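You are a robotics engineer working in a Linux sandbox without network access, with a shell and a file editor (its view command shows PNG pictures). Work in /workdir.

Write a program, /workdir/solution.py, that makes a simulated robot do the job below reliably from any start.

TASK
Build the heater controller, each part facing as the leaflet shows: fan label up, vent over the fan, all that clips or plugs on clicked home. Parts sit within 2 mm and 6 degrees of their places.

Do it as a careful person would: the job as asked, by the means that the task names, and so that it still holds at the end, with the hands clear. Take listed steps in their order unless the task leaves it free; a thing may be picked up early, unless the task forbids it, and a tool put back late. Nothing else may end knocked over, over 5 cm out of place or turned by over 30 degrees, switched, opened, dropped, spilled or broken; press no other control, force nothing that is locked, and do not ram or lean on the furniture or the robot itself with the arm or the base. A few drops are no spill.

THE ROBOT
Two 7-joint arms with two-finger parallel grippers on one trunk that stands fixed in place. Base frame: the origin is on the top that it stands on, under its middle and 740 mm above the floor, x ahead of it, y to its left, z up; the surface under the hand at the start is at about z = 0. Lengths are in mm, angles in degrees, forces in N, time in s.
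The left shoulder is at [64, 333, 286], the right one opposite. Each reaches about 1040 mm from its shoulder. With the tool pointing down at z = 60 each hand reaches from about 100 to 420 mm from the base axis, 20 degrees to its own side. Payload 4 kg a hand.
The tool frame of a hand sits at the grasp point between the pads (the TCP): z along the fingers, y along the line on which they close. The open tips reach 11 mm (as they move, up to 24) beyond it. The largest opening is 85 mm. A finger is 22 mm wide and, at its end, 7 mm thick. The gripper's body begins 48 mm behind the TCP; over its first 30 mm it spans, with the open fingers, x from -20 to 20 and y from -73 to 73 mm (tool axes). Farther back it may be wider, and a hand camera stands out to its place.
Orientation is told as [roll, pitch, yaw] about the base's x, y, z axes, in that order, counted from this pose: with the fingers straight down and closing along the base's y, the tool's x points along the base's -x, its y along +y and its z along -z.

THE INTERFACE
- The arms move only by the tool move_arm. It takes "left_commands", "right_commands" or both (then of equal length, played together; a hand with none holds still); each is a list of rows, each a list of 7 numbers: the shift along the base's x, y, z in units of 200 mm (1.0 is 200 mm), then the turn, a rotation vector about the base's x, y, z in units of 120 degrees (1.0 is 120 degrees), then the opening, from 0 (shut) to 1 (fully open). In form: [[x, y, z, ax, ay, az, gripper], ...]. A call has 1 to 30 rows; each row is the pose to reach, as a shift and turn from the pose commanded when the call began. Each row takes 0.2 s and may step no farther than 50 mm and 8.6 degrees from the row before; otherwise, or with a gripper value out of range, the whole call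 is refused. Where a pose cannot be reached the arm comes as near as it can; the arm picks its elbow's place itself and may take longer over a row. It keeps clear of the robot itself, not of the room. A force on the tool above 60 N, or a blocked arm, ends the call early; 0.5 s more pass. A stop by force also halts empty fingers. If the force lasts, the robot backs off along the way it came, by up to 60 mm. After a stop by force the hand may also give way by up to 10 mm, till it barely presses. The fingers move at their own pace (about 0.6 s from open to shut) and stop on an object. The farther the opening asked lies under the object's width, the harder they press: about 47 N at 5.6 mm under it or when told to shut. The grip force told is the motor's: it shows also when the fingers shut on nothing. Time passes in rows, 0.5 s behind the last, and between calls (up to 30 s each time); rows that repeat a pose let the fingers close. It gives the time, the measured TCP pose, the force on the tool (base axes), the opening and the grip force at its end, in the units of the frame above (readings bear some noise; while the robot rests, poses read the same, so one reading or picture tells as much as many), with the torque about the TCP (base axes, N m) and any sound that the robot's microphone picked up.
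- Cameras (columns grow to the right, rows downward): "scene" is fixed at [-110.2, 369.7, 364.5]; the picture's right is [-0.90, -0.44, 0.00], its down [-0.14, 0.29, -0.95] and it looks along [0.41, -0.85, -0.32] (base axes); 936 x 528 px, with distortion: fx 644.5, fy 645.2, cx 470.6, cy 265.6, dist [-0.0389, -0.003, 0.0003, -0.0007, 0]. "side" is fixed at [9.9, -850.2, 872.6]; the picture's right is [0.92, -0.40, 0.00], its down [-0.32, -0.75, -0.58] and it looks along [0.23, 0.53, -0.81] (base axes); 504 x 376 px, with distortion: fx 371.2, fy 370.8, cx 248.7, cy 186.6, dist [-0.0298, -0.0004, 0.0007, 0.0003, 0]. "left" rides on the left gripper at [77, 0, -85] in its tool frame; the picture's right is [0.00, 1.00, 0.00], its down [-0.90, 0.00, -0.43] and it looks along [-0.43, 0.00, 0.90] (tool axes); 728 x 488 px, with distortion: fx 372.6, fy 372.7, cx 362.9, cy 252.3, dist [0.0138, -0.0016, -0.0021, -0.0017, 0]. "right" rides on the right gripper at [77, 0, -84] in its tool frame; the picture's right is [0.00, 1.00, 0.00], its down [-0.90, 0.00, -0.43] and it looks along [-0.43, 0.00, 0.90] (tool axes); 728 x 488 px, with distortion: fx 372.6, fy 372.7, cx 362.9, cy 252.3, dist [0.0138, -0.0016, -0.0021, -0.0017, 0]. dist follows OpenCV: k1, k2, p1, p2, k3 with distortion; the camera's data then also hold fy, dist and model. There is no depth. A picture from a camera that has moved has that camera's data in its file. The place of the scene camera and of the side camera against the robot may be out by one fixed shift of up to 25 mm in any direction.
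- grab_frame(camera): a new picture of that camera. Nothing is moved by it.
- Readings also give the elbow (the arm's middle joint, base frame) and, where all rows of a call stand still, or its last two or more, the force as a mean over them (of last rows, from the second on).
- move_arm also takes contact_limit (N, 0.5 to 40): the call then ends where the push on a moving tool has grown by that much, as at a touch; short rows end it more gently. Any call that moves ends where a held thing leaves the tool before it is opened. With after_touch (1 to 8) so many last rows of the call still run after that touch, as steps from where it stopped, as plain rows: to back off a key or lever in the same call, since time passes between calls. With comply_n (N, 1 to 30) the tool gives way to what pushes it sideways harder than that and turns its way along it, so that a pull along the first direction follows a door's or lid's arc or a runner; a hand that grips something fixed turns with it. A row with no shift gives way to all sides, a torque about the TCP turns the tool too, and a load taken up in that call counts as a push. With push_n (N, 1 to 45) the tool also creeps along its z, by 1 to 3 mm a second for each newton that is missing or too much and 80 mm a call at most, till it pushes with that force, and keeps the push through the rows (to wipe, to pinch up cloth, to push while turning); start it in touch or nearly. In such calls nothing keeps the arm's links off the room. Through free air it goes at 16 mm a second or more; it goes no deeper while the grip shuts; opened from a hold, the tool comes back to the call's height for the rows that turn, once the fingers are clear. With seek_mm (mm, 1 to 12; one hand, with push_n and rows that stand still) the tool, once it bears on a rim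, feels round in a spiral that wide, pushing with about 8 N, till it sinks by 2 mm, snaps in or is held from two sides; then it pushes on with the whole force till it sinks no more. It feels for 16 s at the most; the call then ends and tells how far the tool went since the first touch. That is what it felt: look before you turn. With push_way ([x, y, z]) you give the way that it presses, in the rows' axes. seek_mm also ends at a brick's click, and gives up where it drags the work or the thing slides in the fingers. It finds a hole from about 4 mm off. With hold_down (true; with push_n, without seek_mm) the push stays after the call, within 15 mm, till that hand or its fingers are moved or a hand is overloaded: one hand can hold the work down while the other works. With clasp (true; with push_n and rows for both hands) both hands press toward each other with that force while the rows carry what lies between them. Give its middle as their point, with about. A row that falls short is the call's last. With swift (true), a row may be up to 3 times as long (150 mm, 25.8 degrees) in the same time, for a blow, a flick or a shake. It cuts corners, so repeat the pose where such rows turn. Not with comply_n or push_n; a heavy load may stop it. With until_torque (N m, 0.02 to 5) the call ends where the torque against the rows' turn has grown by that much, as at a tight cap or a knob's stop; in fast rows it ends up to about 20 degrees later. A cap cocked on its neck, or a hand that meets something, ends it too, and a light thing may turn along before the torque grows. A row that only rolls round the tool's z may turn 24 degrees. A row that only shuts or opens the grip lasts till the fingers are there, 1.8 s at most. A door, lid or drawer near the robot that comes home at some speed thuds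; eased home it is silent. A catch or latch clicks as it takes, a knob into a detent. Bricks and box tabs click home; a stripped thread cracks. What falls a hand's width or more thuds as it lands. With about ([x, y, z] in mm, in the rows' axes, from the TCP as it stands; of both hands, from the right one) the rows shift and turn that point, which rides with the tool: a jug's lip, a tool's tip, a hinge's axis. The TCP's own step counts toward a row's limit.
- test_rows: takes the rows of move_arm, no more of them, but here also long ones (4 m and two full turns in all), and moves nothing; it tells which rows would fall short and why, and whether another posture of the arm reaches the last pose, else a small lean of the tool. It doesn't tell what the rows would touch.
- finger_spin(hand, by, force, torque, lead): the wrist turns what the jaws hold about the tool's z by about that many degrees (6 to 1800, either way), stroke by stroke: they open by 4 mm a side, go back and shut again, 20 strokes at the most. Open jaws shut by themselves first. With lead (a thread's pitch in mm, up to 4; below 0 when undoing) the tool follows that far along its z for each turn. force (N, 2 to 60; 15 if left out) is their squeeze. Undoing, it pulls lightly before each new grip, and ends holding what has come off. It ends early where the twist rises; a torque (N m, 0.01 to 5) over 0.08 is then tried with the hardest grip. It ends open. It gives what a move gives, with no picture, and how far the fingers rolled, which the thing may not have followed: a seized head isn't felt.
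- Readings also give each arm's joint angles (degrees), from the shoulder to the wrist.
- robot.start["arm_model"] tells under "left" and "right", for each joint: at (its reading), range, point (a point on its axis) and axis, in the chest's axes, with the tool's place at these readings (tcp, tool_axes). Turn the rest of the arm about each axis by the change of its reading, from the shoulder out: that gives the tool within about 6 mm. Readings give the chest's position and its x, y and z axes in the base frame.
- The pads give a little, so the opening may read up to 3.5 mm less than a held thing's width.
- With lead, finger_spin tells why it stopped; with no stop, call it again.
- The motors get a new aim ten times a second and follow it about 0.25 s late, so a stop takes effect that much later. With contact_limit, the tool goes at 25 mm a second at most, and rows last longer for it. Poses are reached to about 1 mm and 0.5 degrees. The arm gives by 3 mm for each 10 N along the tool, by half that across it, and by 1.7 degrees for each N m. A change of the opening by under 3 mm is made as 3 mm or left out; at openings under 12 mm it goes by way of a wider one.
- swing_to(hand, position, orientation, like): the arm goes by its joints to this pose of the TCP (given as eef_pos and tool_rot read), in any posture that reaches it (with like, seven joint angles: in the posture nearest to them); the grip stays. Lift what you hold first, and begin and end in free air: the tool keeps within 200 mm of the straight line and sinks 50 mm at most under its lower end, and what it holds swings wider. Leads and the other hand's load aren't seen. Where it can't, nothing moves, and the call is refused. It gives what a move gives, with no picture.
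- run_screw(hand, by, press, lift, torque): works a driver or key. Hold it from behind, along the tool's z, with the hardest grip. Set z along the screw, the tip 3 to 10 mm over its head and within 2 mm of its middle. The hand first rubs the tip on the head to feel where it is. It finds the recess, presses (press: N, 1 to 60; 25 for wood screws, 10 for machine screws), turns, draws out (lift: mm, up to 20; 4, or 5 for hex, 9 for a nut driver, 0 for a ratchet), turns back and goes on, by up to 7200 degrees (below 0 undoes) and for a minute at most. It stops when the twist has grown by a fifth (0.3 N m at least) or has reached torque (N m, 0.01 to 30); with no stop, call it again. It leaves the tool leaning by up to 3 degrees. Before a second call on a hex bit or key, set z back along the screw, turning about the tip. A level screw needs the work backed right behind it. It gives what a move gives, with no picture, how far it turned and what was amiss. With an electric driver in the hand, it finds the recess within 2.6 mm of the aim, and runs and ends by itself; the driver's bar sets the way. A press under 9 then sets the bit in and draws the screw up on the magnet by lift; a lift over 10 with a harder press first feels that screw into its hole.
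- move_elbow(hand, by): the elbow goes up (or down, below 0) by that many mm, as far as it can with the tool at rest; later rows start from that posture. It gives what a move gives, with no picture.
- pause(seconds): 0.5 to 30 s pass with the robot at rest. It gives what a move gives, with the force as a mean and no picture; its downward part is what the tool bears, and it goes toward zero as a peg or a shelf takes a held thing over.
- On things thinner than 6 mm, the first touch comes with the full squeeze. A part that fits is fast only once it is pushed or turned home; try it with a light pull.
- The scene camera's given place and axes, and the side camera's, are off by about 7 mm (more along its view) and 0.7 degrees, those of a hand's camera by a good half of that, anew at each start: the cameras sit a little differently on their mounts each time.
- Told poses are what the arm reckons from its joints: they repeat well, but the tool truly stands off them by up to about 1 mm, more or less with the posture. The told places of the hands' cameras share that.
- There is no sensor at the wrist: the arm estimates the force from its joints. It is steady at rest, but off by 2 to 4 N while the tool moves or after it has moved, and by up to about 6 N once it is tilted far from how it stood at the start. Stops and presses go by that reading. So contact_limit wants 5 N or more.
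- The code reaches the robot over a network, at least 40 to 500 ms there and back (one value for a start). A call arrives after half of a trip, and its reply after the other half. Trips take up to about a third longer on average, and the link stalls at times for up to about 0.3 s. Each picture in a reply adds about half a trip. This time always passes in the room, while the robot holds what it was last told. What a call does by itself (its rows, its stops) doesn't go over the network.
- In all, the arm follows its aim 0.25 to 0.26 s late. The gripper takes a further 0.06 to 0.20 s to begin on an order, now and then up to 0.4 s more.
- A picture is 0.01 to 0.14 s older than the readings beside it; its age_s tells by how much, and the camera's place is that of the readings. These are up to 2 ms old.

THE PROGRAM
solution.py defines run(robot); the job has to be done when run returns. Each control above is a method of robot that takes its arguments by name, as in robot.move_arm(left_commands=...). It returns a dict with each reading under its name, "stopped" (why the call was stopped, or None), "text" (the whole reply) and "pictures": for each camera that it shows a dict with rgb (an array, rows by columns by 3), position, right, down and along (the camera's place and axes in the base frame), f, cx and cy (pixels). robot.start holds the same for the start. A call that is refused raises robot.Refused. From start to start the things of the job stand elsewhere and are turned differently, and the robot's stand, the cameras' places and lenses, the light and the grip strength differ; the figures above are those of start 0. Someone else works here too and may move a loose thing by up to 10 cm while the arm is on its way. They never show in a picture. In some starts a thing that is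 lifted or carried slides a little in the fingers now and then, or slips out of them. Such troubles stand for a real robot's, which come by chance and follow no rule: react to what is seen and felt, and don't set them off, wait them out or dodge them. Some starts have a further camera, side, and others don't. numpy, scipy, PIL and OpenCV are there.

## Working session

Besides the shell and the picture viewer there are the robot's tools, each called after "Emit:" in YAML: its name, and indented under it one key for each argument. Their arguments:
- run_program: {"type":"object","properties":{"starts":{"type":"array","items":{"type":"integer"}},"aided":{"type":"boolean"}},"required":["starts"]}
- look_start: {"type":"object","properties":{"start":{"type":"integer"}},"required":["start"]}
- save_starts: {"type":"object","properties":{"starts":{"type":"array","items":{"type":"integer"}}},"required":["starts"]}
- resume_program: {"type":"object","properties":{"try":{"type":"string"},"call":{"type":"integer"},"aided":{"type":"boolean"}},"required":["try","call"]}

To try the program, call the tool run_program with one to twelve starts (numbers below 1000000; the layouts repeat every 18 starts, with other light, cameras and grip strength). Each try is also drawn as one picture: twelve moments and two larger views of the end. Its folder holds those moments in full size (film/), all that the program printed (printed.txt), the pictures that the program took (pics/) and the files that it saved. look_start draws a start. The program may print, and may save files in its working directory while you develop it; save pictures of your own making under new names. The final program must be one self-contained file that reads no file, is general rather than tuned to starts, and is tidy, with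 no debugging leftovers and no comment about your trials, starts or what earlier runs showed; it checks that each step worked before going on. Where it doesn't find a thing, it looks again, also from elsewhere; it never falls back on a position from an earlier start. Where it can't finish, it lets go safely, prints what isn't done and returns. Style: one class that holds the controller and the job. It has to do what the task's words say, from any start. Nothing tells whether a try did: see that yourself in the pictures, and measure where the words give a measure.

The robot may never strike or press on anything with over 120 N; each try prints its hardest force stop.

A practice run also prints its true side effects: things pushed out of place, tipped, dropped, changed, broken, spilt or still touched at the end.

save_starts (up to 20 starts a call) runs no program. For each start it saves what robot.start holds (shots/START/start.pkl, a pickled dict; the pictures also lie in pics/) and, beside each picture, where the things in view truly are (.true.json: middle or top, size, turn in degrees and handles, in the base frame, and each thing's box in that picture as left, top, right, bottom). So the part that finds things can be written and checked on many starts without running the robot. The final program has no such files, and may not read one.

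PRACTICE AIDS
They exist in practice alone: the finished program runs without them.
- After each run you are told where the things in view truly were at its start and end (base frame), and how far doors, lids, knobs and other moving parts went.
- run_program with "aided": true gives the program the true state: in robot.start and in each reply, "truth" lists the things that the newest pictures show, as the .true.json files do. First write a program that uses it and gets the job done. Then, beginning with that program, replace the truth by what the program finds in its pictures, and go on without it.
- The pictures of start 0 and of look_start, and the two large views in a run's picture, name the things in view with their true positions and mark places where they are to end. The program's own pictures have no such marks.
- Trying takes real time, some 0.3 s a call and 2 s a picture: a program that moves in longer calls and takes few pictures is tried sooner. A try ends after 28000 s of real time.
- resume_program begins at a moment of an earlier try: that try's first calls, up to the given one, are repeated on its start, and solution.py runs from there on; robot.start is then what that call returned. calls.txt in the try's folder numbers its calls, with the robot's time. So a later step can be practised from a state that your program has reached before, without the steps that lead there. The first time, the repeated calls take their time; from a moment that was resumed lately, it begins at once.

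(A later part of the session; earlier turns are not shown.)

View /tmp/a.png

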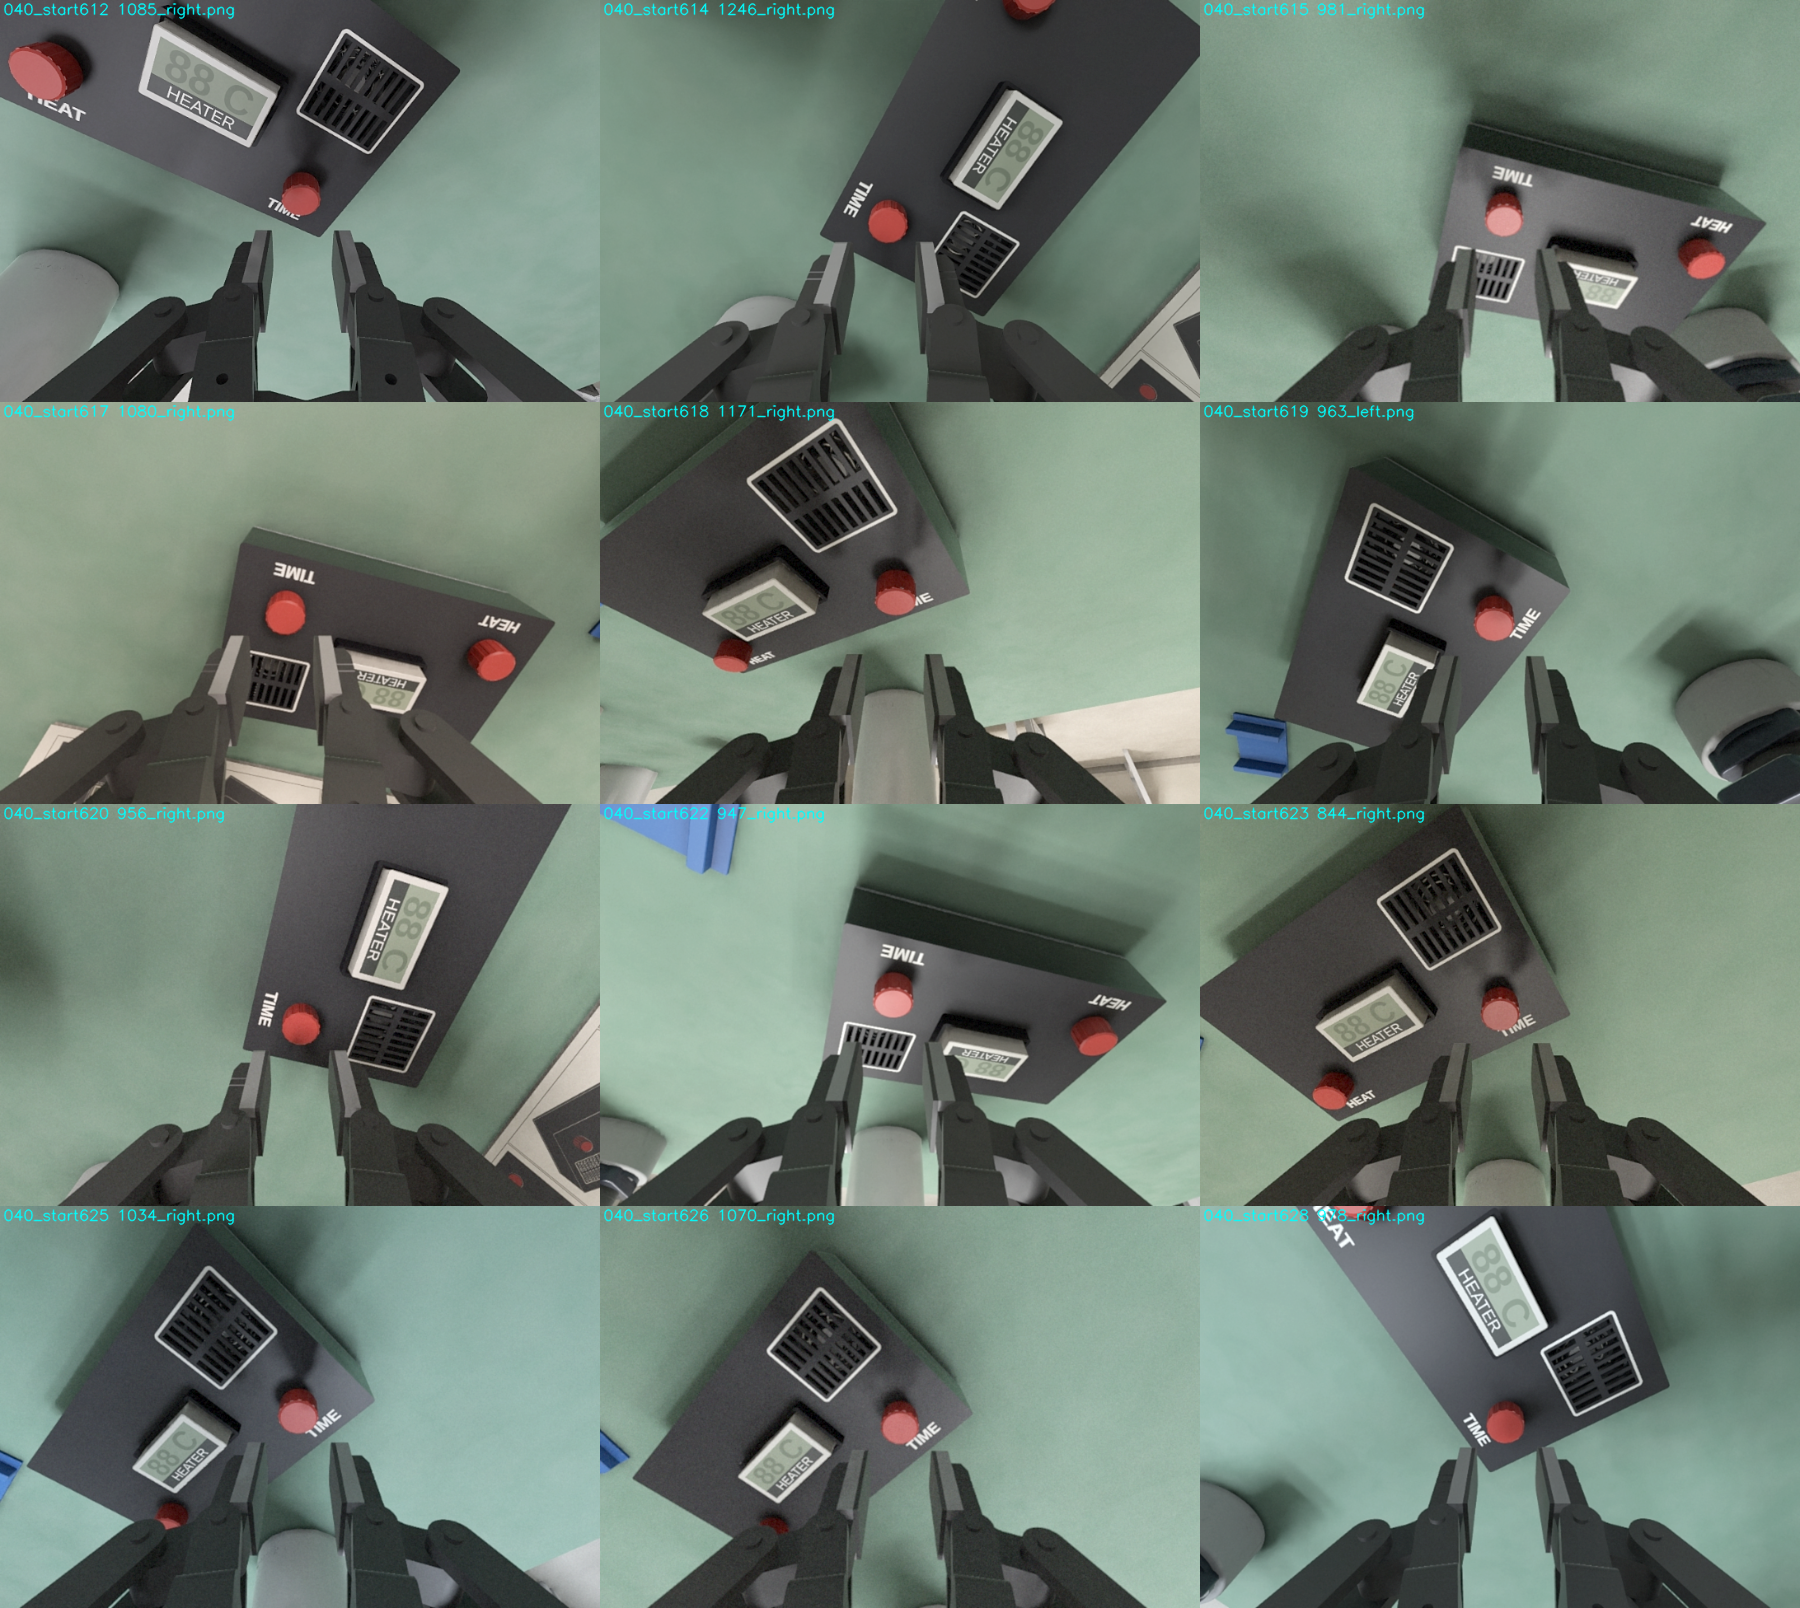

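View /tmp/c.png

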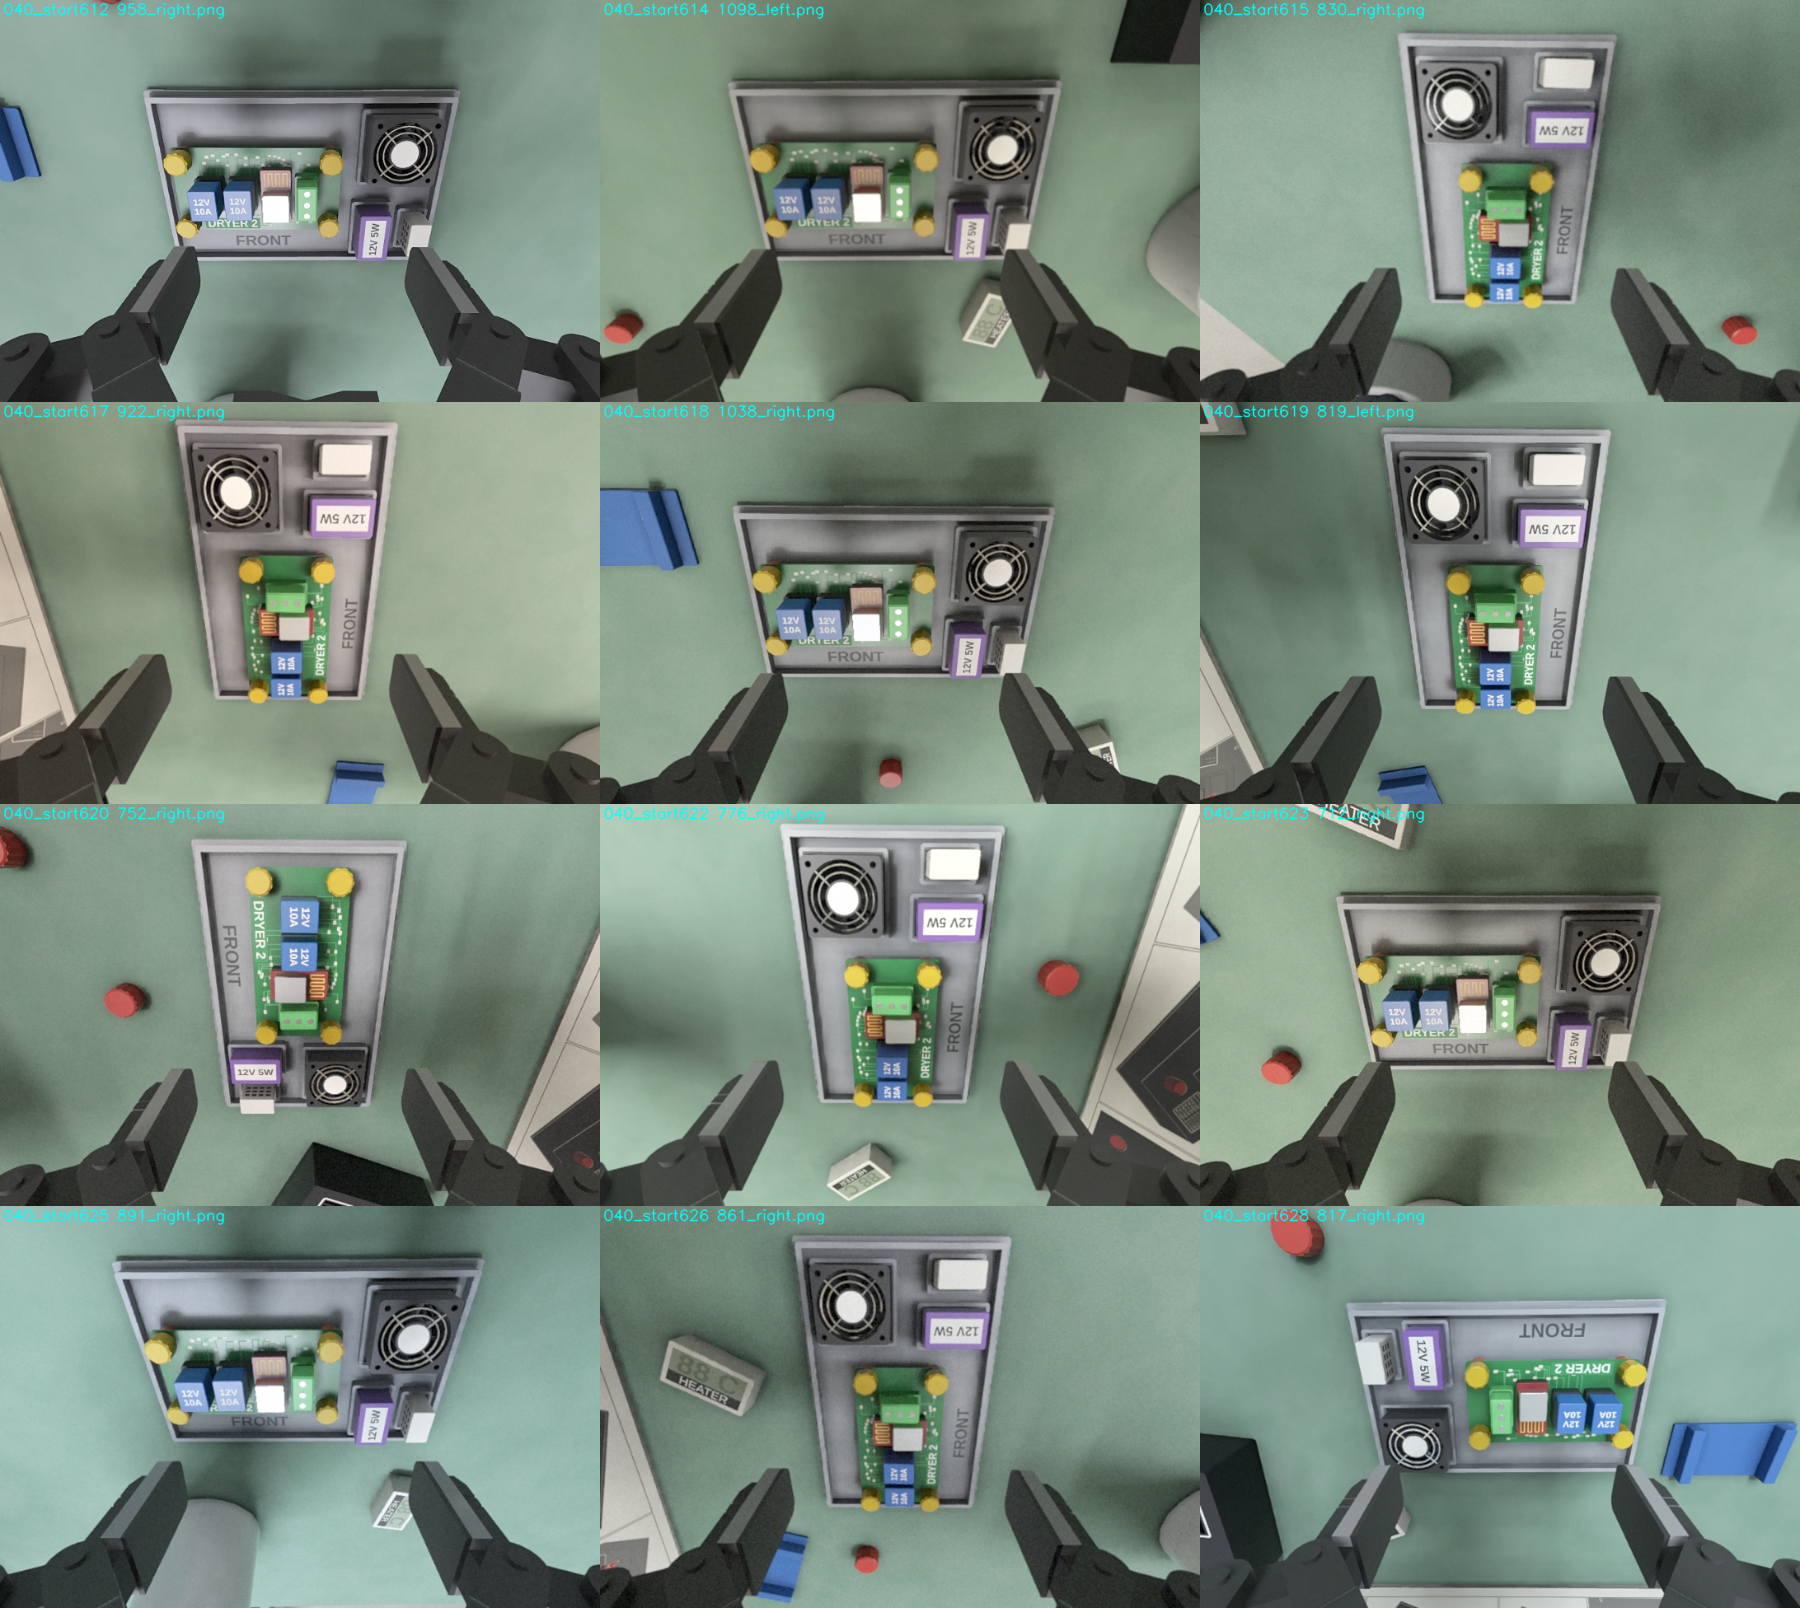

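View /tmp/b.png

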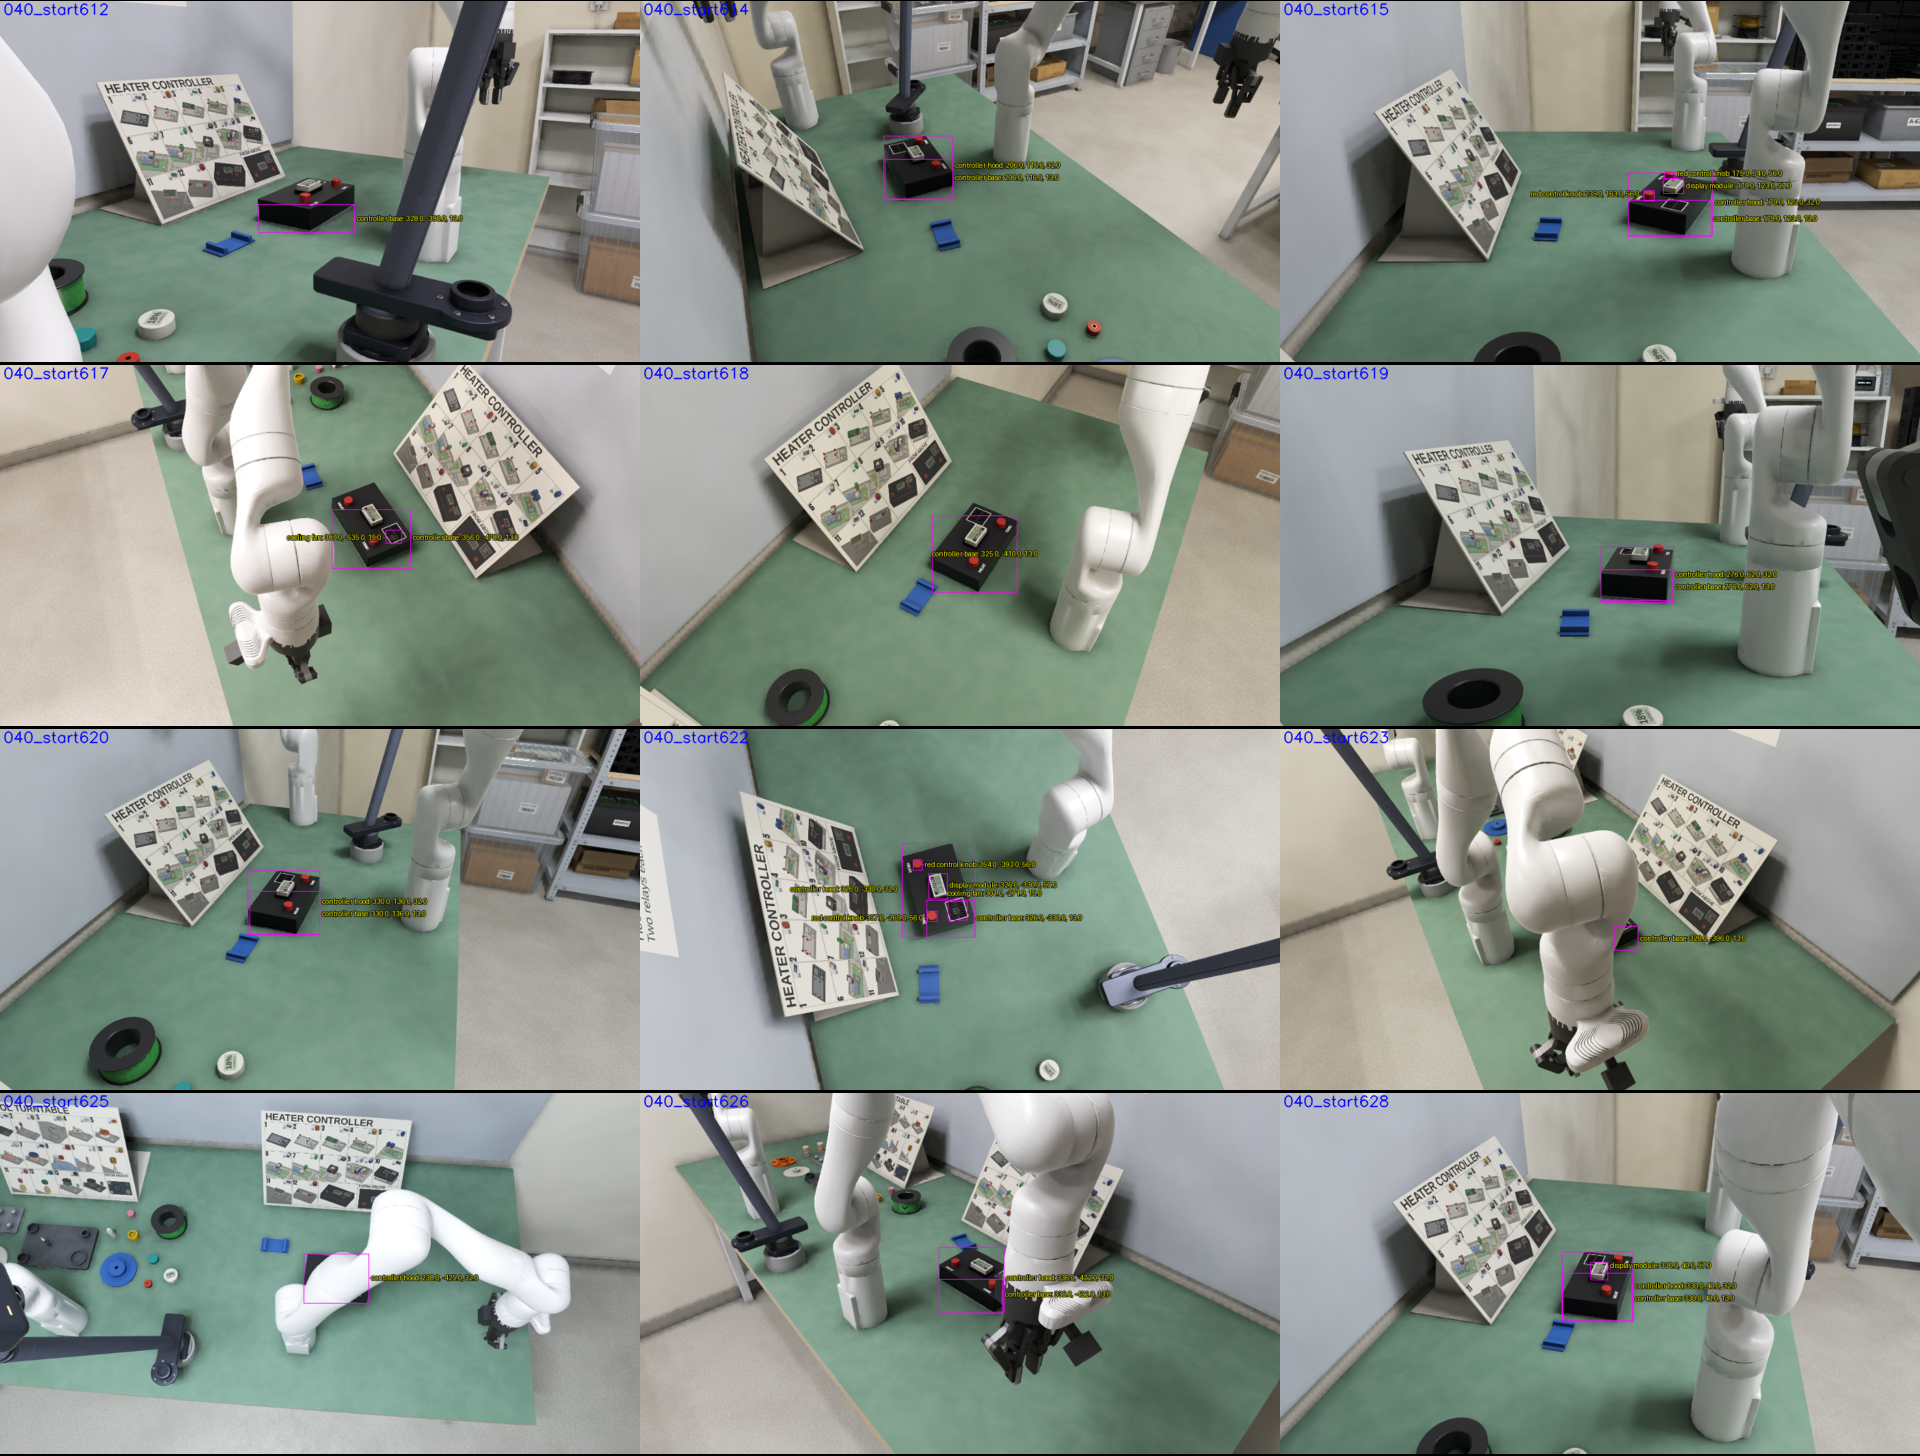

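```bash
cd /workdir && cmp solution.py final_040.py && echo identical && wc -l solution.py && python3 -m py_compile solution.py && echo compiles && grep -nE "^class |^def |open\(|pickle|truth|imwrite|np\.load|np\.save" solution.py; ls runs/040; for d in runs/040/*/; do echo "== $d"; cat $d/printed.txt 2>/dev/null | tail -12; done
```

```text
identical
2042 solution.py
compiles
51:def box(material, width, depth, z0, z1, x=0.0, y=0.0):
55:def rod(material, diameter, z0, z1, x=0.0, y=0.0):
59:def fence(material, width, depth, wall, z0, z1, x=0.0, y=0.0):
65:def kind(solids, host, seats, turns, grips, tip, entry, floor=0.0, centre=(0, 0), snaps=True):
73:def all_round(width):
77:def two_ways(along_x, along_y):
81:def one_way(along_y):
152:def part(name, T, seat=None, doubtful=False, **notes):
160:def pose(R=None, t=(0, 0, 0)):
168:def turn(axis, degrees):
173:def shift(x=0.0, y=0.0, z=0.0):
177:def inverse(T):
181:def apply(T, points):
185:def rotation_vector(R):
189:def twist(x):
194:def nudged(T, x):
199:def apart(A, B):
205:def heading(v):
209:def wrap(degrees):
215:def told_camera(picture):
219:def make_view(picture, camera, white=None):
238:def project(view, points):
243:def rays(view, pixels):
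248:def on_level(view, pixels, z):
253:def in_picture(view, pixels, border=2):
257:def sample(image, pixels):
265:def cast(solids, T, origin, directions):
294:def render(view, scene, pixels):
313:def bounds(solids):
317:def size_of(solids):
321:def corners(solids):
326:def edge_points(solids, eye, spacing):
361:def predict_edges(view, solids, T, others=(), shades=SHADES):
387:def match_edges(edges, T, reach):
407:def edge_error(edges, T):
411:def seen_shades(view, solids, T, others):
421:def refine(views, solids, T, others, reaches, free=ON_BENCH, shaded=False):
439:def robust_solve(errors, count, weight, scales, stiffness=0.02):
450:def likeness(rgb, colour):
460:def patch(view, solids, T, count):
470:def agreement(view, solids, T, others=(), count=500):
489:def hidden(view, scene, margin=3):
502:def outline_points(solid):
507:def lowest(solids, T):
511:def biggest(solids):
515:def blobs(mask):
522:def resting(solids, R, x=0.0, y=0.0, level=0.0):
529:def squared(T):
537:def settle_on_blob(view, solids, T, middle, others):
551:def middle_of(solids, T):
555:def share_seen(view, solids, T, others=()):
562:def recognise(view, solids, middle, area, ways, others):
588:def locate(view, solids, T, others, free=ON_BENCH):
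600:def pad_edges(view, reach):
607:def adjust(things, views, mount):
642:def rests(name, any_way=False):
662:def nearest_alike(kind, T, reference):
668:def sight_things(views, names, scene=(), any_way=False, is_foreign=None):
691:def evidence(view, name, scene):
704:def surface(solids, count, rng):
715:def placed(R, t, points):
720:def edge_contrast(view, solid, R, t, reach):
733:def fit_outline(views, signs, name, place):
764:def sight_by_colour(view, name, scene):
779:def ways_to_lie(name, T):
791:def holes_seen(view, solids, T, others):
806:def overlap(solids, T, others):
814:def best_fit(views, name, poses, others):
829:def identify(views, name, T, others):
844:def reads_reversed(view, name, T):
861:def fit_in_hand(view, solids, T, others):
890:def tip_reach(gap):
895:def finger_solids(gap):
901:def pad_solids(gap):
909:def skin(solid, spacing):
920:def hand_points(gap):
931:def grasp_points(width, spare=SPARE):
937:def part_points(name):
941:def stance(position, yaw, tilt=0.0):
946:def yaw_of(T):
950:def tilt_of(T):
954:def wrist_of(hand, T):
960:def behind_pole(hand, out):
965:def strain(hand, T):
982:def line(A, B, step=40.0):
990:def sweep(hand, A, B, per_row=1):
1007:def routes(hand, A, B, points, maps):
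1031:def round_shoulder(hand, radius, azimuth, z):
1035:def grasp(tips, tilt, offset, width, spare, direction=None):
1041:def levelled(T, point, closing):
1051:def grasps(kind, actual, tilts):
1074:def rough_grasps(kind, actual):
1096:def clears_plate(way):
1101:def presses(kind, T, tilts):
1110:def rolls(take, T):
1118:def touching_down(P, held):
1131:def grid_points(every):
1137:def cells(points):
1141:def bench_seen(view, scene=()):
1150:def foreign_heights(views, scene):
1174:def from_wall(ground, point):
1180:def cleared(ground, views, solids, T):
1188:def terrain(ground, scene):
1205:def room(maps, points, above=0.8):
1232:class Builder:
2035:def run(robot):
== runs/040/*/ls: cannot access 'runs/040': No such file or directory
```

```bash
cd /workdir && for d in runs/040_*; do echo "== $d"; cat $d/printed.txt | tail -25; done; ls runs/040_start626; grep -n -i "stop\|force" runs/040_start626/calls.txt | head -20
```

```text
== runs/040_start612
Trouble with the spacer: the left arm was stopped: stopped in row 12 (left hand): the held thing left the tool; the commanded pose is now the measured one.
Trouble with the power: it has slid in the fingers.
The heater controller is built.
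== runs/040_start614
The heater controller is built.
== runs/040_start615
Trouble with the sensor: the right arm was stopped: stopped in row 1 (right hand): the held thing left the tool; the commanded pose is now the measured one.
The heater controller is built.
== runs/040_start617
Trouble with the sensor: it has slid in the fingers.
Trouble with the hood: the right arm was stopped: stopped in row 2 (right hand): the held thing left the tool; the commanded pose is now the measured one.
Trouble with the hood: the right arm was stopped: stopped in row 2 (right hand): the held thing left the tool; the commanded pose is now the measured one.
The heater controller is built.
== runs/040_start618
Trouble with the spacer: the fingers did not close on it.
Trouble with the spacer: the right arm was stopped: stopped in row 5 (right hand): the held thing left the tool; the commanded pose is now the measured one.
Trouble with the clip: it has slid in the fingers.
Trouble with the relay: the right arm was stopped: stopped in row 16 (right hand): the held thing left the tool; the commanded pose is now the measured one.
Trouble with the sensor: it is not in its seat.
Trouble with the sensor: it has slid in the fingers.
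Trouble with the sensor: it is not in its seat.
The heater controller is built.
== runs/040_start619
The heater controller is built.
== runs/040_start620
The heater controller is built.
== runs/040_start622
The heater controller is built.
== runs/040_start623
The heater controller is built.
== runs/040_start625
The heater controller is built.
== runs/040_start626
Trouble with the spacer: the right arm was stopped: stopped in row 5 (right hand): the held thing left the tool; the commanded pose is now the measured one.
Trouble with the display: it has slid in the fingers.
The heater controller is built.
== runs/040_start628
The heater controller is built.
calls.txt
film
film.png
pics
printed.txt
solution.py
```

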